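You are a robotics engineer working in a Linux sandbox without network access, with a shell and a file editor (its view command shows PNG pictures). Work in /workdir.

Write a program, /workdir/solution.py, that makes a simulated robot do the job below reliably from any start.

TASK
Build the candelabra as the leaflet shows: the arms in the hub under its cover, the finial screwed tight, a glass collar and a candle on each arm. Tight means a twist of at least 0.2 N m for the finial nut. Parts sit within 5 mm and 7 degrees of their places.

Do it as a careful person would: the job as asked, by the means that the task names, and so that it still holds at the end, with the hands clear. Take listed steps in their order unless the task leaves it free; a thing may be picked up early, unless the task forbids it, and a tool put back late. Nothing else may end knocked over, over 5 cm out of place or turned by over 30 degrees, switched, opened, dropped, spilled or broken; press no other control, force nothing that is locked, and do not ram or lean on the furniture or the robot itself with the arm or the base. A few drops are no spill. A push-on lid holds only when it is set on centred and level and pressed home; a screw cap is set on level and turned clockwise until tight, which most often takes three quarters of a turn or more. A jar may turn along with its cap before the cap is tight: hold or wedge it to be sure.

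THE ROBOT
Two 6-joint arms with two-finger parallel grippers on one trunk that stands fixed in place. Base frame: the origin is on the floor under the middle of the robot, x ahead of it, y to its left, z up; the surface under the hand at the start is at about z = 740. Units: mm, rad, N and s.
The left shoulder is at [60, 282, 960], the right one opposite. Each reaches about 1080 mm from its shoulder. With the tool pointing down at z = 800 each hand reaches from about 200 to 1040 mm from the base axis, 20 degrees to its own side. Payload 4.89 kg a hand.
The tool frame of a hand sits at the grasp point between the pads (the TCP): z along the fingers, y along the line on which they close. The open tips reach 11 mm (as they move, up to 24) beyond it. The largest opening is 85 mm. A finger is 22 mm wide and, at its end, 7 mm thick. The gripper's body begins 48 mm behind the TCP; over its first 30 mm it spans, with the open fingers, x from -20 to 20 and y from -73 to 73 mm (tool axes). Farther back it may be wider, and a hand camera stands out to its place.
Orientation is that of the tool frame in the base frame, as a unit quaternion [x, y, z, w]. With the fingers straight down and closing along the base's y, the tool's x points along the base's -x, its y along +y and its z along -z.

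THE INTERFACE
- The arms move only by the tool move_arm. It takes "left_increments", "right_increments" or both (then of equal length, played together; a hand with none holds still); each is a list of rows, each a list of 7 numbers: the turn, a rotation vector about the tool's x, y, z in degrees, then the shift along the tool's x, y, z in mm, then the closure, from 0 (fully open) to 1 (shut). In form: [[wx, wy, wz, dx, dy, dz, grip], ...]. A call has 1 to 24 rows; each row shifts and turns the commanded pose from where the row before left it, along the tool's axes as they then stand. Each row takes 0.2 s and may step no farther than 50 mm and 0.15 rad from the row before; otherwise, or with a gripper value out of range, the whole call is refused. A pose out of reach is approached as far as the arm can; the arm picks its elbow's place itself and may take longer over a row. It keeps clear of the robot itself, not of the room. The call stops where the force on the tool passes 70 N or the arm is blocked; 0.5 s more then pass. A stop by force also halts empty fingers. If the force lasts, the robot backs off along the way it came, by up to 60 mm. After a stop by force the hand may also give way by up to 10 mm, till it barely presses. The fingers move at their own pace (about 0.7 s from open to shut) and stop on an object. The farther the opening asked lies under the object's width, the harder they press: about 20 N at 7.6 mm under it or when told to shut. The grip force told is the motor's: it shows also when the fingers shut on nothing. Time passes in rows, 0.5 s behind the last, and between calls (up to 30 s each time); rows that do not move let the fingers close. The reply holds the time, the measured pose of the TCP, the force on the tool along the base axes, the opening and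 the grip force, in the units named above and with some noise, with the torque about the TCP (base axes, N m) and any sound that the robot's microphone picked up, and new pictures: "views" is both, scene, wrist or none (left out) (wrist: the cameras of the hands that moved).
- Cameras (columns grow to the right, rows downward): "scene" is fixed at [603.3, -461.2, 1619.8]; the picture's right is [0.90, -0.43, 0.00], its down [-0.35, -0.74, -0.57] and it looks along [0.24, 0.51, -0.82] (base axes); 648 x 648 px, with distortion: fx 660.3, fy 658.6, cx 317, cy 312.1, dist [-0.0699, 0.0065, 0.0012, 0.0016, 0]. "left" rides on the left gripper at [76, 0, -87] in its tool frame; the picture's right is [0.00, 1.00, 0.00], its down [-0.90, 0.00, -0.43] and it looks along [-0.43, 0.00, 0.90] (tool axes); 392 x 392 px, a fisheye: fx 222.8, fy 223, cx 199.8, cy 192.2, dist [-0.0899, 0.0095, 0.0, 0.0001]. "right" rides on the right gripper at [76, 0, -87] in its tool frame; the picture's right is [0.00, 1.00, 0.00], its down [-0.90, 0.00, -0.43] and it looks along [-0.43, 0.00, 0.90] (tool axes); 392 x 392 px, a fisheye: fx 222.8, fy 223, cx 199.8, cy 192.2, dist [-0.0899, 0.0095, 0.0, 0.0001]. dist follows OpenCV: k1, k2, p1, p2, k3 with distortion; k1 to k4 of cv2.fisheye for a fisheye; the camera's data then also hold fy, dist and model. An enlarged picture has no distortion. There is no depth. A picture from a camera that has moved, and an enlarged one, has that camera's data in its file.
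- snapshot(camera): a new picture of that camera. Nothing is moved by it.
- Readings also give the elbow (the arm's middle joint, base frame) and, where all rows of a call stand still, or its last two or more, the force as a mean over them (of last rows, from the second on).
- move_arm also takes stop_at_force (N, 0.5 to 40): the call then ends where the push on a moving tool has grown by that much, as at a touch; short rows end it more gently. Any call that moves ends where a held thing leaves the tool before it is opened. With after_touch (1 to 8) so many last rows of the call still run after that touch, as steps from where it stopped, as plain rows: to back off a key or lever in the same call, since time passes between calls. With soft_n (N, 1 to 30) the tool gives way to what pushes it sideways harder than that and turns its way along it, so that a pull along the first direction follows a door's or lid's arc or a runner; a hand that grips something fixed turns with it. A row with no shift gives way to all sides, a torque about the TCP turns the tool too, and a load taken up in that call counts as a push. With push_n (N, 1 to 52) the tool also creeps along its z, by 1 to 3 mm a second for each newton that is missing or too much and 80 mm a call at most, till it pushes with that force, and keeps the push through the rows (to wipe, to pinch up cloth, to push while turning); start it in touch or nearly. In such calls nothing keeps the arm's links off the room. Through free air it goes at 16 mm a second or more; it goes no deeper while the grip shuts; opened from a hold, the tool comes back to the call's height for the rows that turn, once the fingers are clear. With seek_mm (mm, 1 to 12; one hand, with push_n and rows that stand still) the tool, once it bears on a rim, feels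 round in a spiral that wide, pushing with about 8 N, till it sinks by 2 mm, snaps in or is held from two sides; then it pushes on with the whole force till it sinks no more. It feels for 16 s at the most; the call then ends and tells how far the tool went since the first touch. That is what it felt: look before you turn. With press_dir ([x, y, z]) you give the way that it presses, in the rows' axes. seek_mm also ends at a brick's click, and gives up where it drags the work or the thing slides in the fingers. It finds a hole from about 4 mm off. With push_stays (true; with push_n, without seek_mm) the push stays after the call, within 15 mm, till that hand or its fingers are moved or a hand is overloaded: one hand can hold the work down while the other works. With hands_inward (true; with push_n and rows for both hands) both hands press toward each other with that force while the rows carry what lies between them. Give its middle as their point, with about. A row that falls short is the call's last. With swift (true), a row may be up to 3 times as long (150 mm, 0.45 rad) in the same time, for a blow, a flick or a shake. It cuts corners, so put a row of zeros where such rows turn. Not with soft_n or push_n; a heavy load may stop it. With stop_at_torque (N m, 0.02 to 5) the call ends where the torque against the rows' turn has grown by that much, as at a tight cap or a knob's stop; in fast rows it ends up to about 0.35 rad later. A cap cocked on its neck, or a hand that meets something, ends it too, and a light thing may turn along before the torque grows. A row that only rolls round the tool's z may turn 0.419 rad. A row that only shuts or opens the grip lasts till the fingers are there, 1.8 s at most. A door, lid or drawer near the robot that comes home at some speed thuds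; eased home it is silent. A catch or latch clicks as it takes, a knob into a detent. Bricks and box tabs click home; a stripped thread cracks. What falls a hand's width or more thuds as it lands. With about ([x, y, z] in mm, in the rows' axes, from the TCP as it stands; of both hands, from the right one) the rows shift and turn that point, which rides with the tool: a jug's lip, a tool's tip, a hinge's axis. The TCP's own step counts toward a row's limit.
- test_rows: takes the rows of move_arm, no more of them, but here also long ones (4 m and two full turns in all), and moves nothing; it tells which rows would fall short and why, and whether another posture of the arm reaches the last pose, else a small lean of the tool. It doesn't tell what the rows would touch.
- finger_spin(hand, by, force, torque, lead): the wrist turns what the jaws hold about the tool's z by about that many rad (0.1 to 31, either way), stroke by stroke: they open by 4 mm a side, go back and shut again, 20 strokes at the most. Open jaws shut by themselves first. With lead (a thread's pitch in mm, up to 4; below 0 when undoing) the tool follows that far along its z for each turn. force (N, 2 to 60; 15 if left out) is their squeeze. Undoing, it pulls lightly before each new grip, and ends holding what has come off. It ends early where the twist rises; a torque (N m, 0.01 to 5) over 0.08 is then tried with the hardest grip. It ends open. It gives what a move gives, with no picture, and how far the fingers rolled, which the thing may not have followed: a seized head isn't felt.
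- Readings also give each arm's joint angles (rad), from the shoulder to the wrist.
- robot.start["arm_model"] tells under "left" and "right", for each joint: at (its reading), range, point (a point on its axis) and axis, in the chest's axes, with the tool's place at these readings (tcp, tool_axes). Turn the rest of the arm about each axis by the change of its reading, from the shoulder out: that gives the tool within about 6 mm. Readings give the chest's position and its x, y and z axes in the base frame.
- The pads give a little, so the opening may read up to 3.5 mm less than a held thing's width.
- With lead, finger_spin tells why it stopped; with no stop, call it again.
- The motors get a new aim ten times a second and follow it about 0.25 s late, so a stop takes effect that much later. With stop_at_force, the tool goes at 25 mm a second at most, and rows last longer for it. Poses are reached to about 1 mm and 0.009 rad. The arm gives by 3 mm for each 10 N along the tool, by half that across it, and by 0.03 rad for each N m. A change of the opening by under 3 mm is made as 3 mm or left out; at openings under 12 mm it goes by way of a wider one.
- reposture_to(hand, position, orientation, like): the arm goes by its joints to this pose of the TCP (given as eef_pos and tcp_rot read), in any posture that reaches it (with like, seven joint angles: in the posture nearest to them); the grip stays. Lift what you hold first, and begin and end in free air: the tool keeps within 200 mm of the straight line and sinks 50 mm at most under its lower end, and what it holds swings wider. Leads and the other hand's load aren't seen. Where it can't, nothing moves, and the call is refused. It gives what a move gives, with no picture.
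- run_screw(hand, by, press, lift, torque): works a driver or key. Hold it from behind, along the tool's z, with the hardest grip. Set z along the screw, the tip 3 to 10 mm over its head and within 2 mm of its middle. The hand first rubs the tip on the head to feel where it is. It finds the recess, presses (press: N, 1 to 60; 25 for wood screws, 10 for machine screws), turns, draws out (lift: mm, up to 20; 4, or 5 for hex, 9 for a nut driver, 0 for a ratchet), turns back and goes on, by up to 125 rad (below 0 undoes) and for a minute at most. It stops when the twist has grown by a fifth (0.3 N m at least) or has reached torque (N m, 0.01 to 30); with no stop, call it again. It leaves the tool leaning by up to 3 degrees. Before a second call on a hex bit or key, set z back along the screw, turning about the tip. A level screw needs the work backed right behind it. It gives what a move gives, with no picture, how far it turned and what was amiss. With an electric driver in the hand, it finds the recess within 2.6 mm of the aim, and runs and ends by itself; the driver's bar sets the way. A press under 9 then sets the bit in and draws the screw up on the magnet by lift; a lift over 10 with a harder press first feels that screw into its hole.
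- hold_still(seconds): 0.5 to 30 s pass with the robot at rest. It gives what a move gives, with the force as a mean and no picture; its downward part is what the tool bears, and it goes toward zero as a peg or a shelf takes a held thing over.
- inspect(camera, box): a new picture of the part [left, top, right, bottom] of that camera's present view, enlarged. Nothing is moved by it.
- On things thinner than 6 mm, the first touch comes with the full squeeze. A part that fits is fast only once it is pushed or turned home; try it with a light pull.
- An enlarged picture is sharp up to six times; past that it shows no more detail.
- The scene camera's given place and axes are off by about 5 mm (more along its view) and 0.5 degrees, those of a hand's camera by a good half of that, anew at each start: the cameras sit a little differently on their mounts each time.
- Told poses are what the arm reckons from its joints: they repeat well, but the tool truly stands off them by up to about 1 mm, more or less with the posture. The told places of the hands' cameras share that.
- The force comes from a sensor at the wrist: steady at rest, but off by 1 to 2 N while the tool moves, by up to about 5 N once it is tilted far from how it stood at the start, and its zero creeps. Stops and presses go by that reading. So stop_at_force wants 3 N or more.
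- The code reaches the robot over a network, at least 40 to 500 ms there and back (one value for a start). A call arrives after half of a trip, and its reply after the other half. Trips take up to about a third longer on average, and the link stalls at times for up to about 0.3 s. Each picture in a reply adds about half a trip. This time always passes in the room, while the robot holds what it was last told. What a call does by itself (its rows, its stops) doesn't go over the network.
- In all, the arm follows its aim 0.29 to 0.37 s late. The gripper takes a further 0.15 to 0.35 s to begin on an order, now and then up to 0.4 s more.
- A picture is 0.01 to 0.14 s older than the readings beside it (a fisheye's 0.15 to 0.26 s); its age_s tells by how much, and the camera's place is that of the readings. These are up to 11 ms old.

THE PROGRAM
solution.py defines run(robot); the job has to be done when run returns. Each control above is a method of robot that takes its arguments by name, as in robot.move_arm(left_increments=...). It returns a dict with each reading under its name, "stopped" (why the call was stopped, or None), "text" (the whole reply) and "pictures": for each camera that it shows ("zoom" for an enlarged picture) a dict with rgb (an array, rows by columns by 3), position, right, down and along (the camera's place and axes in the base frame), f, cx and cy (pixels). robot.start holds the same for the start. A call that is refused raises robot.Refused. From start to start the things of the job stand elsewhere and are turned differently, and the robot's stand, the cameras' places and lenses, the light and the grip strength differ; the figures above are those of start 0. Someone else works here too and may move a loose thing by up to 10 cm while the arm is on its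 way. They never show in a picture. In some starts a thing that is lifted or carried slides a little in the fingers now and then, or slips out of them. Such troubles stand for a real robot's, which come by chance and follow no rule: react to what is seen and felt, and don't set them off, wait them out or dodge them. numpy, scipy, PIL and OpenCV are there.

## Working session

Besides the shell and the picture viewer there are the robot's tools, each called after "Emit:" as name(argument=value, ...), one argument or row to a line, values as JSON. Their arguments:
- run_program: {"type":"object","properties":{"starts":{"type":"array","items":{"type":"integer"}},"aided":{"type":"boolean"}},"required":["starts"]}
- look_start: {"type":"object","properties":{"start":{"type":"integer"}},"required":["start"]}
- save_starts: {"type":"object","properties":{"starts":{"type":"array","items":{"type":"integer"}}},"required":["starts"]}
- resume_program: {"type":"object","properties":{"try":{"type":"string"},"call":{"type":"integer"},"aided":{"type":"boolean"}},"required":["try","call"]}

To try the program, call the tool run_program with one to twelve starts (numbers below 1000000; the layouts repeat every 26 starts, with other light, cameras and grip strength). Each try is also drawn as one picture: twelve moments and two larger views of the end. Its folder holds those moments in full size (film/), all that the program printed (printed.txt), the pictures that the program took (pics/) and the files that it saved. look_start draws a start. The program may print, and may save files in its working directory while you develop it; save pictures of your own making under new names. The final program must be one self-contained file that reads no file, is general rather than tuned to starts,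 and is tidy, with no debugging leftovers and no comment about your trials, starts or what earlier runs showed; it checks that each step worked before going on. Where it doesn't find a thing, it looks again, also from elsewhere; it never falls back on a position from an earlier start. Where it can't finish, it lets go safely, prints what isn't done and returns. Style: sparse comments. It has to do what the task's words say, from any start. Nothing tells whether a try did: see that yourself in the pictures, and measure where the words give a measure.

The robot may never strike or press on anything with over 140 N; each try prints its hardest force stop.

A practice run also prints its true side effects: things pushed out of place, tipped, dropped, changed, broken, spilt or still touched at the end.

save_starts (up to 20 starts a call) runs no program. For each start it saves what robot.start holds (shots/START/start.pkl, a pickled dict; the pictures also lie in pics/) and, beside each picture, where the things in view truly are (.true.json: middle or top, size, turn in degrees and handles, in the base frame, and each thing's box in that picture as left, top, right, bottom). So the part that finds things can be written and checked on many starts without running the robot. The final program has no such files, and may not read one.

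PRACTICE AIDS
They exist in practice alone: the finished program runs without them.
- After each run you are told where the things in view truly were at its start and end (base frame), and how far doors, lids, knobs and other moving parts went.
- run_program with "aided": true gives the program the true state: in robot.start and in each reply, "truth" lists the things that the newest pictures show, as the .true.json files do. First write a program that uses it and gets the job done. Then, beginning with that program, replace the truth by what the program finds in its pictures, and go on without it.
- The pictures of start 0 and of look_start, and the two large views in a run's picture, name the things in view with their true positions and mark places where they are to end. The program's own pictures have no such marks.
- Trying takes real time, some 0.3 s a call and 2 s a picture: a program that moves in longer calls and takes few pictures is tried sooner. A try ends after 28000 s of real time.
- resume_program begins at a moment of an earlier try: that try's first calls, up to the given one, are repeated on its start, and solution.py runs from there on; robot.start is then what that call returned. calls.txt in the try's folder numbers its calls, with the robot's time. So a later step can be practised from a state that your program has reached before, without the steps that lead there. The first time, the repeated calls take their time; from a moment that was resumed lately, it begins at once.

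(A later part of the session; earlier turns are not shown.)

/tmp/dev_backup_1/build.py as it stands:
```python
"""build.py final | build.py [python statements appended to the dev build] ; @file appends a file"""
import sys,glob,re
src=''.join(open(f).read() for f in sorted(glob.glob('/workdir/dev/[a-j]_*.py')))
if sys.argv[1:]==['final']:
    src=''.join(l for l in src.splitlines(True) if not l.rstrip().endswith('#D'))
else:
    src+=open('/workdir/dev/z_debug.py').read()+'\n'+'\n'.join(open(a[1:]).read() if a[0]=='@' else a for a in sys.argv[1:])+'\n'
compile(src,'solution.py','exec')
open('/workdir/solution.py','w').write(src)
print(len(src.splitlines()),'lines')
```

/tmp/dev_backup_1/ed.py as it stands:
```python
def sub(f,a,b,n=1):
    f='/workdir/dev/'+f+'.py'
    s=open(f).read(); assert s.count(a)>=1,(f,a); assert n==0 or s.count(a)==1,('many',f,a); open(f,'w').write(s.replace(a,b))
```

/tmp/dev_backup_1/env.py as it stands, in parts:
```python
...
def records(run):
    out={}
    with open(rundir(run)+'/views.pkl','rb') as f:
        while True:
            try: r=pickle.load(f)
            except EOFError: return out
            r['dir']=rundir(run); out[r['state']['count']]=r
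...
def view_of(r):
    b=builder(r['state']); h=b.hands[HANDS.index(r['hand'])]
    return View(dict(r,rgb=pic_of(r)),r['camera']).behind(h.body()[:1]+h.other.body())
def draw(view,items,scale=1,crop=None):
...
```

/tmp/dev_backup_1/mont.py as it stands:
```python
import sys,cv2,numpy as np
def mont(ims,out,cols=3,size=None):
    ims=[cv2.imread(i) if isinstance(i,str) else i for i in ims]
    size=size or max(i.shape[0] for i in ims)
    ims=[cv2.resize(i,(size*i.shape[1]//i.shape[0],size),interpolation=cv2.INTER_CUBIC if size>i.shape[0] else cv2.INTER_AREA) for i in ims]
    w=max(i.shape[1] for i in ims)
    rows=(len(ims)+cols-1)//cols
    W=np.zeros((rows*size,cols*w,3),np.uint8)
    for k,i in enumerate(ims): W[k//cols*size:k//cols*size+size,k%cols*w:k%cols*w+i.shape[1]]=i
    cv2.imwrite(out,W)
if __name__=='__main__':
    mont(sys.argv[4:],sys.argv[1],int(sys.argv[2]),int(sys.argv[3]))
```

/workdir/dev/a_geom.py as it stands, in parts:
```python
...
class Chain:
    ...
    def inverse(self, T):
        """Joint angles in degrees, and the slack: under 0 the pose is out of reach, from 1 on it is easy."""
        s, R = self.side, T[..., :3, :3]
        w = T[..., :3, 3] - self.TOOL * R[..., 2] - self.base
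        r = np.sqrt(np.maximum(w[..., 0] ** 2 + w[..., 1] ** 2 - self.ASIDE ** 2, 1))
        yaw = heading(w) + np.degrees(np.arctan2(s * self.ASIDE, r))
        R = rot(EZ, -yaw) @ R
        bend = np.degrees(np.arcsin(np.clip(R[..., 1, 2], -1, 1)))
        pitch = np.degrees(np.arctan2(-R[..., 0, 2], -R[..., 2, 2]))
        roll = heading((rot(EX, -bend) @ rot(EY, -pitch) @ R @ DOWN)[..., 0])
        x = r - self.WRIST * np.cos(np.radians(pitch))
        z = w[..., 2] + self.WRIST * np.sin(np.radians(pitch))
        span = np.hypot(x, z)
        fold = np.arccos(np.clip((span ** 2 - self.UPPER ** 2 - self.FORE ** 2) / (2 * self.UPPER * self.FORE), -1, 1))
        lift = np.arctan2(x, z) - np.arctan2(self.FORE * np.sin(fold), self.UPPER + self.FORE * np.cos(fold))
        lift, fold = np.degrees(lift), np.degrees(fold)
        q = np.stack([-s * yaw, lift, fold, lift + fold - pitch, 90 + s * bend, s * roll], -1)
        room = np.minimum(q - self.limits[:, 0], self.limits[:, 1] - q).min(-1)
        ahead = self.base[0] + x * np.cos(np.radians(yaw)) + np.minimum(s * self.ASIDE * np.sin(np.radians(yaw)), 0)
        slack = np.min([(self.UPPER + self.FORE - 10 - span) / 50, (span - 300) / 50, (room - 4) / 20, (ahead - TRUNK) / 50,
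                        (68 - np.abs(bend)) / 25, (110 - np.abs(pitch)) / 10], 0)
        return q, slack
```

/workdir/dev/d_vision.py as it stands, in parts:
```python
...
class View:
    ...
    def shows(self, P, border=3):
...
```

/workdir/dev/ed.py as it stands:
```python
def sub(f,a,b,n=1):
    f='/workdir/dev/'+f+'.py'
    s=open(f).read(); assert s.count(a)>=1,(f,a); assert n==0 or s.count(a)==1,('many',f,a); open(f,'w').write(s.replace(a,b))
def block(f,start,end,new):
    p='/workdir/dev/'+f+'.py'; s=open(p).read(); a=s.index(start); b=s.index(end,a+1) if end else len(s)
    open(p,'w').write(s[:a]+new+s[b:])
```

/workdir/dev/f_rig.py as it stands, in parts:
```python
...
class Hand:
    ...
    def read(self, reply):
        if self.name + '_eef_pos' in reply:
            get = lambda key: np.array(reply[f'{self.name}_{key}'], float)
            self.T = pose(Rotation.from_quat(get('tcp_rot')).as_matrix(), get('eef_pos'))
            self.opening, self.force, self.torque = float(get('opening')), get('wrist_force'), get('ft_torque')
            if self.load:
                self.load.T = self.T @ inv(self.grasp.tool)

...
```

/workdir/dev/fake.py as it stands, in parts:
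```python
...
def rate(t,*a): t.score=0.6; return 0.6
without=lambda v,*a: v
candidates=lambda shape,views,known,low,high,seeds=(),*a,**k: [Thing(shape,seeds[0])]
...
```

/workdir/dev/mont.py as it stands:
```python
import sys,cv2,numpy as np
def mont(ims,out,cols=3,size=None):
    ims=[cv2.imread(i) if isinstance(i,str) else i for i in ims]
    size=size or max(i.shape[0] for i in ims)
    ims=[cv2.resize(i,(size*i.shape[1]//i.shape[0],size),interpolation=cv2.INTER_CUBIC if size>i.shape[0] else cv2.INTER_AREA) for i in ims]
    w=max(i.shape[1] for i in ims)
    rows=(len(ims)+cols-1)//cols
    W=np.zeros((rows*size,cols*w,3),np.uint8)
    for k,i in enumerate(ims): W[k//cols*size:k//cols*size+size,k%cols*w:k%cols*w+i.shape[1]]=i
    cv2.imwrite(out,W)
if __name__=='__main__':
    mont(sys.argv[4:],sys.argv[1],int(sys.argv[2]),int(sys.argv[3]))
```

Emit:
run_program(
  starts=[3],
  aided=true,
)

```text
start 3: the program ran to its end; ended at 36 s after 132 calls; force stops 0; side effects: none; picture: runs/024_start3/film.png
truly, at the start (base frame, mm): candelabra foot middle [881.0, 223.0, 821.0], turned -162.0 degrees; glass bead middle [654.0, 409.0, 764.0], turned -73.0 degrees; hub cover middle [702.0, -6.0, 759.0], turned -130.0 degrees; arm hub middle [852.0, 380.0, 766.0], turned 29.0 degrees; candelabra arm middle [688.0, 624.0, 756.0], turned -138.0 degrees; glass collar middle [713.0, -176.0, 758.0], turned -8.0 degrees; short candle middle [892.0, 7.0, 795.0], turned -94.0 degrees; candelabra arm middle [828.0, 552.0, 783.0], turned 47.0 degrees; glass collar middle [827.0, -57.0, 758.0], turned -23.0 degrees; short candle middle [887.0, -68.0, 795.0], turned -94.0 degrees; candelabra arm middle [891.0, 505.0, 761.0], turned -38.0 degrees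; glass collar middle [797.0, -147.0, 758.0], turned -94.0 degrees; short candle middle [882.0, -143.0, 795.0], turned -94.0 degrees; finial nut middle [848.0, 48.0, 761.0], turned 28.0 degrees; parts board middle [802.0, -63.0, 752.0], turned -94.0 degrees
truly, at the end (base frame, mm): candelabra foot middle [881.0, 223.0, 821.0], turned -162.0 degrees; glass bead middle [654.0, 409.0, 764.0], turned -73.0 degrees; hub cover middle [702.0, -6.0, 759.0], turned -130.0 degrees; arm hub middle [852.0, 380.0, 766.0], turned 29.0 degrees; candelabra arm middle [688.0, 624.0, 756.0], turned -138.0 degrees; glass collar middle [713.0, -176.0, 758.0], turned -8.0 degrees; short candle middle [892.0, 7.0, 795.0], turned -94.0 degrees; candelabra arm middle [828.0, 552.0, 783.0], turned 47.0 degrees; glass collar middle [827.0, -57.0, 758.0], turned -23.0 degrees; short candle middle [887.0, -68.0, 795.0], turned -94.0 degrees; candelabra arm middle [891.0, 505.0, 761.0], turned -38.0 degrees; glass collar middle [797.0, -147.0, 758.0], turned -94.0 degrees; short candle middle [882.0, -143.0, 795.0], turned -94.0 degrees; finial nut middle [848.0, 48.0, 761.0], turned 28.0 degrees; parts board middle [828.0, 517.0, 754.0], turned -99.0 degrees
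30 - 154 148 151 163 - - 151 151 -
30 - - - - - - - - - -
70 - 151 151 157 - - - 151 157 -
70 - - - - - - - - - -
110 - 148 148 154 166 - - 148 154 -
110 - - - - - - - - - -
150 - 148 148 151 163 - - 148 151 -
150 - - - - - - - - - -
190 - 154 151 154 166 - - 151 154 -
190 80? - - - - - - - - -
230 100 154 154 157 - - 157 154 157 -
230 80? - - - - - - - - -
left - 148 148 154 166 - - 148 154 -
BUILT 0 30s
```

```bash
cd /workdir; python3 - <<'E'
exec(open('/workdir/dev/ed.py').read())
sub('a_geom',"(68 - np.abs(bend)) / 25, (110 - np.abs(pitch)) / 10], 0)","(68 + s * bend) / 25, (53 - s * bend) / 15, (110 - np.abs(pitch)) / 10], 0)")
E
(python3 dev/fake.py 0,1,2,3,4,5,6 > /tmp/f1.txt &  python3 dev/fake.py 7,8,9,10,11,12 > /tmp/f2.txt; wait; cat /tmp/f1.txt /tmp/f2.txt | sed 's/foot:. PUT_DOWN//; s/HAND_OVER/H/g; s/collar:/co:/g; s/candle:/ca:/g; s/calls.*sim//'); python3 dev/build.py "MAX_TROUBLES=9"; df -h /workdir | tail -1; du -sh runs/022_start3
```

```text
2146 lines
/dev/vda        252G  2.1G   80G   3% /
40M	runs/022_start3Traceback (most recent call last):
  File "/workdir/dev/fake.py", line 60, in <module>
    for n in map(int,sys.argv[1].split(',')): dry(n)
                                              ~~~^^^
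  File "/workdir/dev/fake.py", line 53, in dry
    try: b.build(); res='ok'
         ~~~~~~~^^
  File "/workdir/dev/i_job.py", line 122, in build
    self.assemble()
    ~~~~~~~~~~~~~^^
  File "/workdir/dev/i_job.py", line 127, in assemble
    self.persist(self.add_part)
    ~~~~~~~~~~~~^^^^^^^^^^^^^^^
  File "/workdir/dev/i_job.py", line 150, in persist
    return step()
  File "/workdir/dev/i_job.py", line 196, in add_part
    if hand := self.carrier or self.fetch(name):
                               ~~~~~~~~~~^^^^^^
  File "/workdir/dev/i_job.py", line 215, in fetch
    thing.lost = not self.examine(thing)
                     ~~~~~~~~~~~~^^^^^^^
  File "/workdir/dev/g_look.py", line 95, in examine
    bare = without(views, thing.near(known, 100), self.table, fixtures=True)
TypeError: <lambda>() got an unexpected keyword argument 'fixtures'
Traceback (most recent call last):
  File "/workdir/dev/fake.py", line 60, in <module>
    for n in map(int,sys.argv[1].split(',')): dry(n)
                                              ~~~^^^
  File "/workdir/dev/fake.py", line 53, in dry
    try: b.build(); res='ok'
         ~~~~~~~^^
  File "/workdir/dev/i_job.py", line 122, in build
    self.assemble()
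    ~~~~~~~~~~~~~^^
  File "/workdir/dev/i_job.py", line 127, in assemble
    self.persist(self.add_part)
    ~~~~~~~~~~~~^^^^^^^^^^^^^^^
  File "/workdir/dev/i_job.py", line 150, in persist
    return step()
  File "/workdir/dev/i_job.py", line 196, in add_part
    if hand := self.carrier or self.fetch(name):
                               ~~~~~~~~~~^^^^^^
  File "/workdir/dev/i_job.py", line 215, in fetch
    thing.lost = not self.examine(thing)
                     ~~~~~~~~~~~~^^^^^^^
  File "/workdir/dev/g_look.py", line 95, in examine
    bare = without(views, thing.near(known, 100), self.table, fixtures=True)
TypeError: <lambda>() got an unexpected keyword argument 'fixtures'
```

```bash
cd /workdir; sed -i 's/^without=lambda v,\*a: v/without=lambda v,*a,**k: v/' dev/fake.py; cat > dev/fakeall.sh <<'E'
cd /workdir; python3 dev/fake.py 0,1,2,3,4,5,6 > /tmp/f1.txt 2>&1 &  python3 dev/fake.py 7,8,9,10,11,12 > /tmp/f2.txt 2>&1; wait
cat /tmp/f1.txt /tmp/f2.txt | grep -v "^Trying" | sed 's/foot:. PUT_DOWN//; s/HAND_OVER/H/g; s/calls.*sim//; s/\(bead\|hub\|arm\|cover\|finial\|collar\|candle\)://g' | cut -c1-200 | tail -20
E
sh dev/fakeall.sh
```

```text
0 ok 14 19s  661  l l l l H l H r r H l r r r r r
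1 ok 14 22s  660  l l l l l H r r H r r r l r r
2 ok 14 30s  672  l H l l l H l H r r H l r r r r r
3 ok 14 17s  684  l l l l H l H l r H l l r r r r
4 ok 14 22s  721  l l l H l H l H r r H l r r r r r
5 ok 14 31s  726  l H l l H l H l H r r H r r r r r r
6 ok 14 18s  638  l l l l l l r H l r r l r l
7 ok 14 17s  594  l l l l l r r H r r r r r r
8 ok 14 25s  696  l l l l H l H r r H r r r r r r
9 ok 14 19s  666  l l l l l H r r H l r r l r r
10 ok 14 22s  627  l l l l l H r r H r r r r r r
11 ok 14 21s  635  l l l l l r r H l r r r r r
12 ok 14 23s  683  l l l l H l H r r H r r r r r r
```

Emit:
run_program(
  starts=[6,7,8,9,10,11,12,26],
  aided=true,
)

```text
start 6: the program ran to its end; ended at 1277 s after 502 calls; force stops 0; side effects: none; picture: runs/025_start6/film.png
truly, at the start (base frame, mm): candelabra foot middle [856.0, 233.0, 821.0], turned 44.0 degrees; glass bead middle [719.0, 413.0, 771.0], turned 25.0 degrees; hub cover middle [742.0, 10.0, 759.0], turned -91.0 degrees; arm hub middle [821.0, 441.0, 769.0], turned -146.0 degrees; candelabra arm middle [703.0, 546.0, 777.0], turned -51.0 degrees; glass collar middle [684.0, -88.0, 755.0], turned 166.0 degrees; short candle middle [907.0, 22.0, 795.0], turned -91.0 degrees; candelabra arm middle [808.0, 569.0, 784.0], turned -93.0 degrees; glass collar middle [820.0, -52.0, 758.0], turned -91.0 degrees; short candle middle [905.0, -53.0, 795.0], turned -91.0 degrees; candelabra arm middle [932.0, 658.0, 772.0], turned -83.0 degrees; glass collar middle [781.0, -143.0, 758.0], turned -3.0 degrees; short candle middle [904.0, -128.0, 795.0], turned -91.0 degrees; finial nut middle [658.0, 0.0, 753.0], turned -121.0 degrees; parts board middle [805.0, 518.0, 754.0], turned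 -93.0 degrees; parts board middle [820.0, -52.0, 752.0], turned -91.0 degrees
truly, at the end (base frame, mm): candelabra foot middle [687.0, 209.0, 821.0], turned 27.0 degrees; glass bead middle [688.0, 208.0, 803.0], turned 9.0 degrees; hub cover middle [687.0, 208.0, 878.0], turned -78.0 degrees; arm hub middle [688.0, 209.0, 847.0], turned -165.0 degrees; candelabra arm middle [734.0, 256.0, 861.0], turned 46.0 degrees; glass collar middle [758.0, 281.0, 874.0], turned -162.0 degrees; short candle middle [590.0, 234.0, 917.0], turned -52.0 degrees; candelabra arm middle [624.0, 225.0, 861.0], turned 165.0 degrees; glass collar middle [591.0, 233.0, 874.0], turned -60.0 degrees; short candle middle [714.0, 112.0, 917.0], turned -90.0 degrees; candelabra arm middle [705.0, 145.0, 861.0], turned -75.0 degrees; glass collar middle [714.0, 113.0, 874.0], turned 14.0 degrees; short candle middle [758.0, 281.0, 917.0], turned -29.0 degrees; finial nut middle [687.0, 209.0, 910.0], turned -68.0 degrees; parts board middle [805.0, 518.0, 754.0], turned -93.0 degrees
BUILT 14 1308s

start 7: the program ran to its end; ended at 1228 s after 520 calls; force stops 0; side effects: none; picture: runs/025_start7/film.png
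truly, at the start (base frame, mm): candelabra foot middle [861.0, 119.0, 821.0], turned 76.0 degrees; glass bead middle [752.0, 287.0, 771.0], turned -98.0 degrees; hub cover middle [678.0, -85.0, 759.0], turned 114.0 degrees; arm hub middle [841.0, 321.0, 769.0], turned -146.0 degrees; candelabra arm middle [689.0, 492.0, 777.0], turned -27.0 degrees; glass collar middle [694.0, -234.0, 758.0], turned 85.0 degrees; short candle middle [877.0, -71.0, 795.0], turned -89.0 degrees; candelabra arm middle [809.0, 453.0, 784.0], turned -90.0 degrees; glass collar middle [787.0, -138.0, 758.0], turned -168.0 degrees; short candle middle [879.0, -146.0, 795.0], turned -89.0 degrees; candelabra arm middle [914.0, 469.0, 777.0], turned -153.0 degrees; glass collar middle [787.0, -256.0, 758.0], turned -175.0 degrees; short candle middle [880.0, -221.0, 795.0], turned -89.0 degrees; finial nut middle [955.0, -88.0, 753.0], turned 164.0 degrees; parts board middle [809.0, 401.0, 754.0], turned -90.0 degrees; parts board middle [794.0, -148.0, 752.0], turned -89.0 degrees
truly, at the end (base frame, mm): candelabra foot middle [686.0, 109.0, 821.0], turned 92.0 degrees; glass bead middle [685.0, 109.0, 803.0], turned -113.0 degrees; hub cover middle [685.0, 109.0, 878.0], turned 128.0 degrees; arm hub middle [685.0, 110.0, 847.0], turned -166.0 degrees; candelabra arm middle [733.0, 155.0, 861.0], turned 44.0 degrees; glass collar middle [757.0, 178.0, 874.0], turned 143.0 degrees; short candle middle [758.0, 180.0, 917.0], turned -31.0 degrees; candelabra arm middle [701.0, 45.0, 861.0], turned -77.0 degrees; glass collar middle [708.0, 12.0, 874.0], turned -155.0 degrees; short candle middle [708.0, 12.0, 917.0], turned -75.0 degrees; candelabra arm middle [622.0, 128.0, 861.0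], turned 164.0 degrees; glass collar middle [589.0, 136.0, 874.0], turned -147.0 degrees; short candle middle [588.0, 137.0, 917.0], turned -60.0 degrees; finial nut middle [686.0, 109.0, 910.0], turned -101.0 degrees; parts board middle [809.0, 401.0, 754.0], turned -90.0 degrees
Trying again, as no finial can be grasped.
Trying again, as no finial can be grasped.
BUILT 14 1317s

start 8: the program ran to its end; ended at 1377 s after 597 calls; force stops 0; side effects: none; picture: runs/025_start8/film.png
truly, at the start (base frame, mm): candelabra foot middle [868.0, 85.0, 821.0], turned 101.0 degrees; glass bead middle [722.0, 479.0, 771.0], turned -159.0 degrees; hub cover middle [669.0, -132.0, 756.0], turned 85.0 degrees; arm hub middle [945.0, 268.0, 766.0], turned 83.0 degrees; candelabra arm middle [650.0, 408.0, 753.0], turned -109.0 degrees; glass collar middle [659.0, -278.0, 751.0], turned 111.0 degrees; short candle middle [895.0, -130.0, 795.0], turned -90.0 degrees; candelabra arm middle [827.0, 410.0, 784.0], turned -99.0 degrees; glass collar middle [837.0, -191.0, 758.0], turned 76.0 degrees; short candle middle [895.0, -205.0, 795.0], turned -90.0 degrees; candelabra arm middle [669.0, 287.0, 756.0], turned -139.0 degrees; glass collar middle [831.0, -288.0, 758.0], turned 10.0 degrees; short candle middle [895.0, -280.0, 795.0], turned -90.0 degrees; finial nut middle [718.0, -198.0, 761.0], turned -168.0 degrees; parts board middle [819.0, 359.0, 754.0], turned -99.0 degrees; parts board middle [810.0, -205.0, 752.0], turned -90.0 degrees
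truly, at the end (base frame, mm): candelabra foot middle [759.0, -6.0, 821.0], turned 103.0 degrees; glass bead middle [759.0, -6.0, 803.0], turned 149.0 degrees; hub cover middle [759.0, -6.0, 878.0], turned 80.0 degrees; arm hub middle [759.0, -7.0, 847.0], turned 66.0 degrees; candelabra arm middle [765.0, -72.0, 861.0], turned -84.0 degrees; glass collar middle [839.0, 52.0, 874.0], turned 132.0 degrees; short candle middle [840.0, 53.0, 917.0], turned -83.0 degrees; candelabra arm middle [812.0, 32.0, 861.0], turned 36.0 degrees; glass collar middle [668.0, 34.0, 874.0], turned 96.0 degrees; short candle middle [769.0, -107.0, 917.0], turned -85.0 degrees; candelabra arm middle [698.0, 20.0, 861.0], turned 156.0 degrees; glass collar middle [769.0, -105.0, 874.0], turned 30.0 degrees; short candle middle [667.0, 34.0, 917.0], turned -70.0 degrees; finial nut middle [759.0, -6.0, 910.0], turned -171.0 degrees; parts board middle [819.0, 359.0, 754.0], turned -99.0 degrees
Trying again, as the foot was not where it had been.
BUILT 14 1414s

start 9: the program ran to its end; ended at 5790 s after 2398 calls; force stops 0; side effects: none; picture: runs/025_start9/film.png
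truly, at the start (base frame, mm): candelabra foot middle [861.0, 139.0, 821.0], turned -123.0 degrees; glass bead middle [789.0, 336.0, 771.0], turned -148.0 degrees; hub cover middle [669.0, -174.0, 759.0], turned 177.0 degrees; arm hub middle [912.0, 354.0, 769.0], turned -145.0 degrees; candelabra arm middle [611.0, 343.0, 749.0], turned -35.0 degrees; glass collar middle [770.0, -95.0, 758.0], turned -78.0 degrees; short candle middle [855.0, -87.0, 795.0], turned -78.0 degrees; candelabra arm middle [810.0, 477.0, 784.0], turned -94.0 degrees; glass collar middle [788.0, -178.0, 758.0], turned -78.0 degrees; short candle middle [871.0, -160.0, 795.0], turned -78.0 degrees; candelabra arm middle [976.0, 473.0, 771.0], turned -137.0 degrees; glass collar middle [806.0, -261.0, 758.0], turned -78.0 degrees; short candle middle [887.0, -234.0, 795.0], turned -78.0 degrees; finial nut middle [731.0, -288.0, 761.0], turned -124.0 degrees; parts board middle [806.0, 426.0, 754.0], turned -94.0 degrees; parts board middle [788.0, -178.0, 752.0], turned -78.0 degrees
truly, at the end (base frame, mm): candelabra foot middle [688.0, 100.0, 821.0], turned -138.0 degrees; glass bead middle [688.0, 100.0, 803.0], turned -154.0 degrees; hub cover middle [669.0, -174.0, 759.0], turned 177.0 degrees; arm hub middle [688.0, 100.0, 847.0], turned -166.0 degrees; candelabra arm middle [611.0, 343.0, 749.0], turned -35.0 degrees; glass collar middle [770.0, -95.0, 758.0], turned -78.0 degrees; short candle middle [855.0, -87.0, 795.0], turned -78.0 degrees; candelabra arm middle [736.0, 145.0, 860.0], turned 44.0 degrees; glass collar middle [788.0, -178.0, 758.0], turned -78.0 degrees; short candle middle [871.0, -160.0, 795.0], turned -78.0 degrees; candelabra arm middle [704.0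, 35.0, 860.0], turned -76.0 degrees; glass collar middle [806.0, -261.0, 758.0], turned -78.0 degrees; short candle middle [887.0, -234.0, 795.0], turned -78.0 degrees; finial nut middle [731.0, -288.0, 761.0], turned -124.0 degrees; parts board middle [806.0, 426.0, 754.0], turned -94.0 degrees
Trying again, as the arm was not found.
Trying again, as the arm was not found.
Trying again, as the arm was not found.
Trying again, as the arm was not found.
Trying again, as the arm was not found.
Trying again, as the arm was not found.
Trying again, as the arm was not found.
Trying again, as the arm was not found.
Trying again, as the arm was not found.
Trying again, as the arm was not found again.
halted at 5 5824s

start 10: the program ran to its end; ended at 1293 s after 622 calls; force stops 0; side effects: none; picture: runs/025_start10/film.png
truly, at the start (base frame, mm): candelabra foot middle [840.0, 154.0, 821.0], turned 20.0 degrees; glass bead middle [656.0, 350.0, 763.0], turned 43.0 degrees; hub cover middle [664.0, -87.0, 756.0], turned 174.0 degrees; arm hub middle [947.0, 343.0, 766.0], turned -12.0 degrees; candelabra arm middle [728.0, 466.0, 784.0], turned -91.0 degrees; glass collar middle [942.0, -81.0, 754.0], turned -176.0 degrees; short candle middle [888.0, -92.0, 795.0], turned -87.0 degrees; candelabra arm middle [784.0, 471.0, 769.0], turned -134.0 degrees; glass collar middle [807.0, -172.0, 758.0], turned -87.0 degrees; short candle middle [892.0, -167.0, 795.0], turned -87.0 degrees; candelabra arm middle [890.0, 466.0, 784.0], turned -90.0 degrees; glass collar middle [812.0, -257.0, 758.0], turned -87.0 degrees; short candle middle [897.0, -242.0, 795.0], turned -87.0 degrees; finial nut middle [733.0, -278.0, 761.0], turned 83.0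 degrees; parts board middle [807.0, -172.0, 752.0], turned -87.0 degrees; parts board middle [810.0, 415.0, 754.0], turned -90.0 degrees
truly, at the end (base frame, mm): candelabra foot middle [686.0, 120.0, 821.0], turned 5.0 degrees; glass bead middle [686.0, 119.0, 803.0], turned 28.0 degrees; hub cover middle [686.0, 120.0, 878.0], turned -169.0 degrees; arm hub middle [685.0, 119.0, 847.0], turned -43.0 degrees; candelabra arm middle [730.0, 167.0, 861.0], turned 47.0 degrees; glass collar middle [588.0, 141.0, 874.0], turned -103.0 degrees; short candle middle [754.0, 193.0, 917.0], turned -42.0 degrees; candelabra arm middle [621.0, 134.0, 861.0], turned 167.0 degrees; glass collar middle [753.0, 192.0, 874.0], turned -24.0 degrees; short candle middle [714.0, 23.0, 917.0], turned -70.0 degrees; candelabra arm middle [704.0, 56.0, 861.0], turned -73.0 degrees; glass collar middle [714.0, 23.0, 874.0], turned -70.0 degrees; short candle middle [587.0, 142.0, 917.0], turned -57.0 degrees; finial nut middle [686.0, 120.0, 910.0], turned -153.0 degrees; parts board middle [810.0, 415.0, 754.0], turned -90.0 degrees
Trying again, as the arm slipped out of the fingers.
Trying again, as the cover slipped out of the fingers.
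Trying again, as the cover slipped out of the fingers.
BUILT 14 1340s

start 11: the program ran to its end; ended at 1136 s after 519 calls; force stops 0; side effects: none; picture: runs/025_start11/film.png
truly, at the start (base frame, mm): candelabra foot middle [867.0, 89.0, 821.0], turned -117.0 degrees; glass bead middle [736.0, 300.0, 771.0], turned -99.0 degrees; hub cover middle [696.0, -25.0, 757.0], turned 115.0 degrees; arm hub middle [825.0, 332.0, 769.0], turned 80.0 degrees; candelabra arm middle [677.0, 515.0, 762.0], turned -72.0 degrees; glass collar middle [695.0, -134.0, 758.0], turned 160.0 degrees; short candle middle [907.0, -82.0, 795.0], turned -93.0 degrees; candelabra arm middle [811.0, 466.0, 784.0], turned -77.0 degrees; glass collar middle [819.0, -153.0, 758.0], turned -93.0 degrees; short candle middle [904.0, -157.0, 795.0], turned -93.0 degrees; candelabra arm middle [975.0, 432.0, 771.0], turned 180.0 degrees; glass collar middle [815.0, -238.0, 758.0], turned -93.0 degrees; short candle middle [900.0, -232.0, 795.0], turned -93.0 degrees; finial nut middle [655.0, -255.0, 753.0], turned 113.0 degrees; parts board middle [819.0, -153.0, 752.0], turned -93.0 degrees
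truly, at the end (base frame, mm): candelabra foot middle [686.0, 140.0, 821.0], turned -132.0 degrees; glass bead middle [687.0, 140.0, 803.0], turned -114.0 degrees; hub cover middle [686.0, 139.0, 878.0], turned 101.0 degrees; arm hub middle [687.0, 140.0, 847.0], turned 61.0 degrees; candelabra arm middle [687.0, 74.0, 861.0], turned -90.0 degrees; glass collar middle [773.0, 190.0, 874.0], turned -169.0 degrees; short candle middle [687.0, 39.0, 917.0], turned -74.0 degrees; candelabra arm middle [744.0, 173.0, 861.0], turned 31.0 degrees; glass collar middle [687.0, 40.0, 874.0], turned -78.0 degrees; short candle middle [598.0, 189.0, 917.0], turned -62.0 degrees; candelabra arm middle [629.0, 172.0, 861.0], turned 151.0 degrees; glass collar middle [599.0, 188.0, 874.0], turned -62.0 degrees; short candle middle [773.0, 191.0, 917.0], turned -77.0 degrees; finial nut middle [686.0, 140.0, 910.0], turned -87.0 degrees; parts board middle [822.0, 416.0, 754.0], turned -77.0 degrees
Trying again, as the hub slipped out of the fingers.
BUILT 14 1220s

start 12: the program ran to its end; ended at 1410 s after 636 calls; force stops 0; side effects: none; picture: runs/025_start12/film.png
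truly, at the start (base frame, mm): candelabra foot middle [854.0, 81.0, 821.0], turned -155.0 degrees; glass bead middle [660.0, 289.0, 763.0], turned 28.0 degrees; hub cover middle [724.0, -118.0, 759.0], turned 113.0 degrees; arm hub middle [881.0, 240.0, 769.0], turned -160.0 degrees; candelabra arm middle [657.0, 458.0, 753.0], turned -68.0 degrees; glass collar middle [678.0, -321.0, 756.0], turned 149.0 degrees; short candle middle [890.0, -139.0, 795.0], turned -88.0 degrees; candelabra arm middle [831.0, 401.0, 784.0], turned -93.0 degrees; glass collar middle [807.0, -217.0, 758.0], turned -88.0 degrees; short candle middle [892.0, -214.0, 795.0], turned -88.0 degrees; candelabra arm middle [916.0, 399.0, 769.0], turned 144.0 degrees; glass collar middle [772.0, -302.0, 758.0], turned 103.0 degrees; short candle middle [894.0, -289.0, 795.0], turned -88.0 degrees; finial nut middle [953.0, -106.0, 753.0], turned -125.0 degrees; parts board middle [828.0, 349.0, 754.0], turned -93.0 degrees; parts board middle [807.0, -217.0, 752.0], turned -88.0 degrees
truly, at the end (base frame, mm): candelabra foot middle [685.0, 80.0, 821.0], turned -143.0 degrees; glass bead middle [686.0, 79.0, 803.0], turned 13.0 degrees; hub cover middle [685.0, 79.0, 878.0], turned 125.0 degrees; arm hub middle [686.0, 80.0, 847.0], turned -178.0 degrees; candelabra arm middle [689.0, 14.0, 861.0], turned -88.0 degrees; glass collar middle [770.0, 133.0, 874.0], turned -172.0 degrees; short candle middle [771.0, 134.0, 917.0], turned -120.0 degrees; candelabra arm middle [742.0, 115.0, 861.0], turned 33.0 degrees; glass collar middle [690.0, -21.0, 874.0], turned -71.0 degrees; short candle middle [596.0, 126.0, 917.0], turned -49.0 degrees; candelabra arm middle [627.0, 110.0, 861.0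], turned 153.0 degrees; glass collar middle [597.0, 126.0, 874.0], turned 136.0 degrees; short candle middle [690.0, -22.0, 917.0], turned -74.0 degrees; finial nut middle [685.0, 80.0, 910.0], turned -97.0 degrees; parts board middle [828.0, 349.0, 754.0], turned -93.0 degrees
Trying again, as the arm slipped out of the fingers.
Trying again, as the fingers did not close well on the finial.
Trying again, as the collar slipped out of the fingers.
BUILT 14 1414s

start 26: the program ran to its end; ended at 1222 s after 537 calls; force stops 0; side effects: none; picture: runs/025_start26/film.png
truly, at the start (base frame, mm): candelabra foot middle [866.0, 149.0, 821.0], turned -130.0 degrees; glass bead middle [736.0, 297.0, 771.0], turned -71.0 degrees; hub cover middle [657.0, -151.0, 756.0], turned 37.0 degrees; arm hub middle [893.0, 303.0, 769.0], turned -147.0 degrees; candelabra arm middle [628.0, 431.0, 756.0], turned 120.0 degrees; glass collar middle [769.0, -82.0, 758.0], turned 180.0 degrees; short candle middle [873.0, -89.0, 795.0], turned -80.0 degrees; candelabra arm middle [786.0, 451.0, 784.0], turned -91.0 degrees; glass collar middle [823.0, -183.0, 758.0], turned -94.0 degrees; short candle middle [886.0, -163.0, 795.0], turned -80.0 degrees; candelabra arm middle [940.0, 435.0, 755.0], turned -75.0 degrees; glass collar middle [818.0, -261.0, 758.0], turned -80.0 degrees; short candle middle [900.0, -237.0, 795.0], turned -80.0 degrees; finial nut middle [727.0, -262.0, 761.0], turned 56.0 degrees; parts board middle [803.0, -178.0, 752.0], turned -80.0 degrees; parts board middle [785.0, 399.0, 754.0], turned -91.0 degrees
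truly, at the end (base frame, mm): candelabra foot middle [687.0, 99.0, 821.0], turned -129.0 degrees; glass bead middle [687.0, 100.0, 803.0], turned -86.0 degrees; hub cover middle [687.0, 99.0, 878.0], turned 50.0 degrees; arm hub middle [687.0, 99.0, 847.0], turned -164.0 degrees; candelabra arm middle [705.0, 36.0, 861.0], turned -75.0 degrees; glass collar middle [757.0, 171.0, 874.0], turned -165.0 degrees; short candle middle [758.0, 172.0, 917.0], turned -79.0 degrees; candelabra arm middle [734.0, 146.0, 861.0], turned 46.0 degrees; glass collar middle [590.0, 124.0, 874.0], turned -63.0 degrees; short candle middle [714.0, 2.0, 917.0], turned -60.0 degrees; candelabra arm middle [623.0, 116.0, 861.0], turned 166.0 degrees; glass collar middle [714.0, 3.0, 874.0], turned -64.0 degrees; short candle middle [589.0, 125.0, 917.0], turned -48.0 degrees; finial nut middle [687.0, 99.0, 910.0], turned 153.0 degrees; parts board middle [785.0, 399.0, 754.0], turned -91.0 degrees
BUILT 14 1309s
```

```bash
cd /workdir; for n in 6 7 8 10 11 12 26; do python3 dev/digest.py 025_start$n; done | grep -v " spin \|load candle False" | cut -c1-130
```

```text
== 025_start6
 127   526s lowered 63.1 [0.2 -0.3 -1.8] [0.0 0.0 0.00]
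 213   656s tracked hub False [0.4 -0.8 -0.0] [-0.0 -0.0 0.00] 0.13
 320  1043s tracked arm True [3.3 0.4 -0.0] [0.0 0.0 2.49] 0.30
 445  1228s tracked arm False [0.1 0.8 0.0] [0.0 -0.0 -0.60] 0.23
{'cbead': 0.46, 'chub': 0.49, 'marm': 0.3, 'carm': 0.32, 'ccover': 0.46, 'mfinial': 0.52, 'cfinial': 0.31, 'ccollar': 0.46, 'mcand
== 025_start7
 101   486s lowered 109.7 [2.2 -0.2 -3.1] [-0.0 0.2 -0.17]
 128   524s lowered 2.1 [-0.3 0.2 0.4] [-0.0 -0.0 0.01]
 129   526s lowered 2.1 [0.0 0.4 1.3] [-0.0 -0.0 0.01]
 130   528s lowered 2.1 [-0.1 0.1 1.0] [-0.0 -0.0 0.00]
 228   676s tracked hub False [1.1 -0.0 0.0] [-0.0 0.0 -0.00] 0.09
 244   711s confirm arm [-0.6 1.1 1.0] [0.0 -0.0 -0.27] 0.25
 277   769s TROUBLE no finial can be grasped
 283   791s TROUBLE no finial can be grasped
 519  1315s review collar [1.9 0.7 -1.91] 0.34
{'cbead': 0.46, 'mhub': 0.57, 'chub': 0.5, 'marm': 0.27, 'carm': 0.25, 'ccover': 0.46, 'mfinial': 0.32, 'cfinial': 0.31, 'ccollar'
== 025_start8
65 396s examined arm 0.26 0.26 0.13
 126   544s tracked foot True [4.3 -1.0 0.0] [0.0 0.0 0.00] 0.02
 130   549s tracked foot True [2.6 -1.2 -0.0] [0.0 0.0 0.00] 0.01
 152   594s TROUBLE the foot was not where it had been
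 158   601s lowered 120.6 [2.8 -0.2 1.1] [-0.0 0.1 -0.03]
 159   602s lowered 120.7 [2.6 -0.5 0.2] [-0.0 0.0 -0.02]
 160   607s sought [1.2 0.0 82.5 1.00] stopped in row 3 (left hand): it sank and bears again, or is held from two sides; the comma
 161   609s lowered 74.4 [1.7 -0.5 -3.3] [0.1 0.1 0.09]
 169   622s lowered 109.7 [2.4 1.8 -0.4] [0.1 0.0 -0.01]
208 677s examined arm 0.20 0.20 0.11
 216   703s recheck [-0.2 -0.1 0.17] 0.24
362 948s examined finial 0.29 0.29 0.09
 490  1275s confirm collar [-0.3 -0.5 1.9] [1.3 -8.1 0.39] 0.40
 543  1340s tracked arm True [0.4 0.4 -0.8] [0.9 -0.1 0.77] 0.23
 543  1340s tracked arm True [-0.0 0.0 -0.0] [0.0 -0.0 0.12] 0.23
 551  1353s lowered 2.3 [0.0 -0.1 1.6] [-0.1 0.0 -0.03]
 596  1412s review candle [0.0 -0.1 1.93] 0.26
 596  1413s review collar [0.5 -0.7 0.19] 0.26
{'mbead': 0.36, 'cbead': 0.43, 'chub': 0.46, 'marm': 0.27, 'carm': 0.22, 'ccover': 0.49, 'mfinial': 0.49, 'cfinial': 0.29, 'ccolla
== 025_start10
 133   515s lowered 120.2 [0.0 0.4 -2.7] [-0.0 0.0 0.11]
 195   599s confirm arm [1.7 0.4 0.5] [-1.0 0.6 -0.30] 0.37
 195   599s    truth arm at [731.2 165.6 861.7] err [-1.7 -0.3 2.70] tilt 1.98 3 yaw 44.56 45.00  <- confirm arm
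 243   672s TROUBLE the arm slipped out of the fingers
 300   766s confirm arm [-1.8 0.2 1.1] [0.3 0.4 0.02] 0.27
 317   787s TROUBLE the cover slipped out of the fingers
 343   815s TROUBLE the cover slipped out of the fingers
 375   855s lowered 32.3 [-0.4 -1.4 -2.3] [0.1 0.0 -0.04]
 536  1225s    truth candle at [753.7 193.7 945.4] err [-2.2 0.7 1.49] tilt 2.44 2 yaw -43.44 -43.00  <- measured candle
 566  1264s measured candle 0.2 [1.5 0.4 0.3] [1.3 6.1 -0.58]
 573  1276s lowered 18.0 [0.3 -1.5 0.0] [0.2 0.0 -0.03]
 601  1311s tracked arm True [-0.7 -0.4 -0.3] [-0.3 -0.3 0.77] 0.21
 601  1312s tracked arm True [0.0 -0.0 -0.0] [-0.1 -0.0 0.15] 0.21
 621  1338s review collar [1.8 -1.5 -1.63] 0.44
 621  1338s review collar [0.8 -2.4 -0.36] 0.40
{'cbead': 0.49, 'chub': 0.62, 'marm': 0.28, 'carm': 0.27, 'ccover': 0.47, 'mfinial': 0.33, 'cfinial': 0.4, 'ccollar': 0.38, 'mcand
== 025_start11
 121   512s TROUBLE the hub slipped out of the fingers
 187   604s    truth arm at [743.2 174.0 861.6] err [0.2 -0.0 2.60] tilt 1.87 3 yaw 30.70 31.00  <- confirm arm
 208   633s tracked hub False [0.3 -0.9 0.0] [-0.0 -0.0 -0.00] 0.13
 277   737s lowered 31.6 [-1.3 1.8 1.0] [-0.2 -0.2 -0.08]
 278   739s lowered 32.9 [-3.1 3.4 2.9] [-0.2 -0.2 -0.13]
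 279   745s sought [-0.8 -0.9 0.4 1.00] stopped in row 3 (right hand): it sank and bears again, or is held from two sides; the com
 304   784s measured finial 0.4 [-0.3 -0.4 3.1] [0.0 -12.4 0.34]
 518  1218s review candle [-0.3 0.5 1.01] 0.26
{'cbead': 0.47, 'chub': 0.51, 'marm': 0.32, 'carm': 0.38, 'ccover': 0.47, 'mfinial': 0.49, 'cfinial': 0.33, 'ccollar': 0.33, 'mcan
== 025_start12
53 348s examined arm 0.28 0.28 0.08
 169   576s TROUBLE the arm slipped out of the fingers
 218   659s lowered 25.1 [-1.0 0.3 -0.3] [-0.0 -0.0 -0.01]
 311   826s lowered 24.6 [0.1 0.2 -0.6] [0.0 -0.0 -0.02]
 357   888s TROUBLE the fingers did not close well on the finial
366 899s examined finial 0.13 0.08
369 907s examined finial 
 452  1176s TROUBLE the collar slipped out of the fingers
 510  1253s confirm collar [-1.2 -1.0 0.9] [-0.7 -5.1 -0.05] 0.27
 635  1412s review candle [-1.2 1.8 1.93] 0.56
{'cbead': 0.47, 'chub': 0.52, 'marm': 0.27, 'carm': 0.24, 'ccover': 0.5, 'mfinial': 0.5, 'cfinial': 0.3, 'ccollar': 0.27, 'mcandle
== 025_start26
 175   607s confirm arm [1.1 1.1 0.5] [-0.9 0.5 -0.24] 0.32
 187   624s recheck [0.6 -0.1 0.08] 0.24
 220   686s confirm arm [-1.1 -1.5 0.9] [0.1 1.1 -0.89] 0.29
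228 702s examined arm 0.26 0.14 0.07
 291   823s lowered 11.7 [0.6 0.0 -1.2] [0.0 0.0 -0.02]
 365  1075s recheck [1.2 1.5 0.13] 0.67
 536  1307s review candle [-1.5 1.9 1.23] 0.53
{'cbead': 0.47, 'chub': 0.55, 'marm': 0.28, 'carm': 0.27, 'ccover': 0.47, 'mfinial': 0.43, 'cfinial': 0.37, 'ccollar': 0.36, 'mcan
```

```bash
cd /workdir; grep "found arm" runs/025_start9/log.txt | head -14 | cut -c1-80; python3 - <<'E'
exec(open('/workdir/dev/env.py').read())
R=records('025_start9'); ims=[]
P=np.array([611,343,749.]); print(R[100]['state']['table'] if 100 in R else R[sorted(R)[30]]['state']['table'])
for k in [k for k in R if 4<k<34 and k not in (18,19)]:
    v=view_of(R[k])
    if v.shows(P[None])[0]: ims.append(draw(v,[]))
mont(ims,'/workdir/m1.png',3,420)
E
```

```text
  34   281s found arm [975.23 473.05 773.81] 0.25
  40   344s found arm [809.27 478.03 787.84] 0.24
  46   377s found arm [796.58 487.54 760.41] 0.12
  52   429s found arm [609.75 341.31 750.12] 0.12
  58   456s found arm [645.13 371.95 758.19] 0.06
  64   474s found arm [748.94 -272.43 761.20] 0.06
  71   496s found arm [665.42 -228.73 783.47] 0.12
 107   546s found arm [641.32 373.99 759.66] 0.15
 113   563s found arm [685.16 522.62 765.61] 0.15
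 119   583s found arm [608.52 343.98 757.49] 0.12
 128   607s found arm [680.37 -272.35 769.67] 0.09
 135   631s found arm [715.06 501.56 765.82] 0.08
 172   684s found arm [608.38 341.59 756.42] 0.19
 181   709s found arm [730.52 553.31 756.68] 0.11
[[ 601. -497.]
 [1040.  757.]]
```

View /workdir/m1.png

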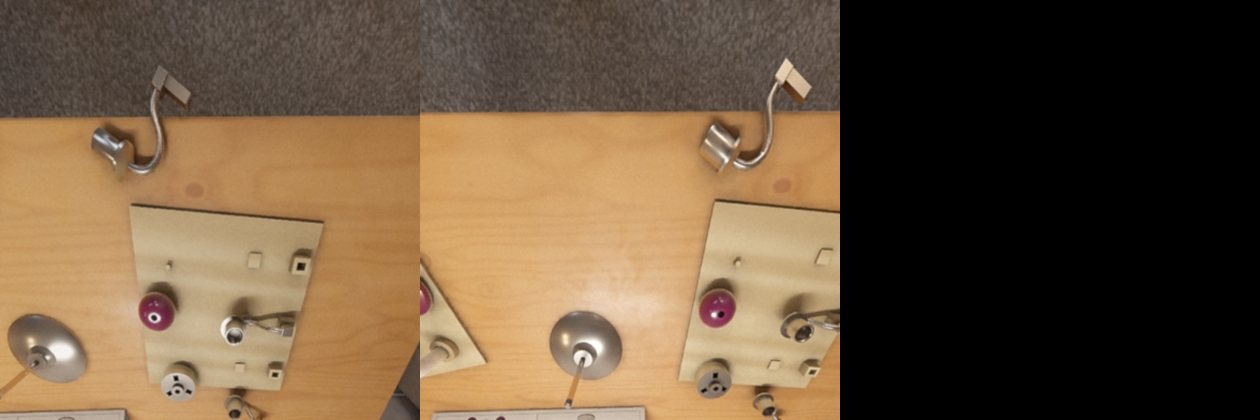

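```bash
cd /workdir; wc -l dev/*.py; ls
```

```text
   156 dev/a_geom.py
   194 dev/b_shapes.py
    49 dev/base.py
    10 dev/build.py
   203 dev/c_parts.py
   193 dev/d_vision.py
    21 dev/digest.py
   251 dev/e_search.py
     6 dev/ed.py
    52 dev/env.py
    13 dev/exp1.py
    23 dev/exp2.py
    41 dev/exp3.py
    24 dev/exp4.py
    23 dev/exp5.py
    18 dev/exp6.py
    17 dev/exp7.py
    18 dev/exp8.py
   240 dev/f_rig.py
    60 dev/fake.py
   244 dev/g_look.py
   166 dev/h_plan.py
   401 dev/i_job.py
    15 dev/load.py
    12 dev/mont.py
    10 dev/off.py
    40 dev/old_parts.py
    22 dev/rect.py
    27 dev/reexamine.py
    19 dev/tools.py
    96 dev/z_debug.py
  2664 total
dev
m1.png
m2.png
pics
runs
shots
show_truth.py
solution.py
start0
```

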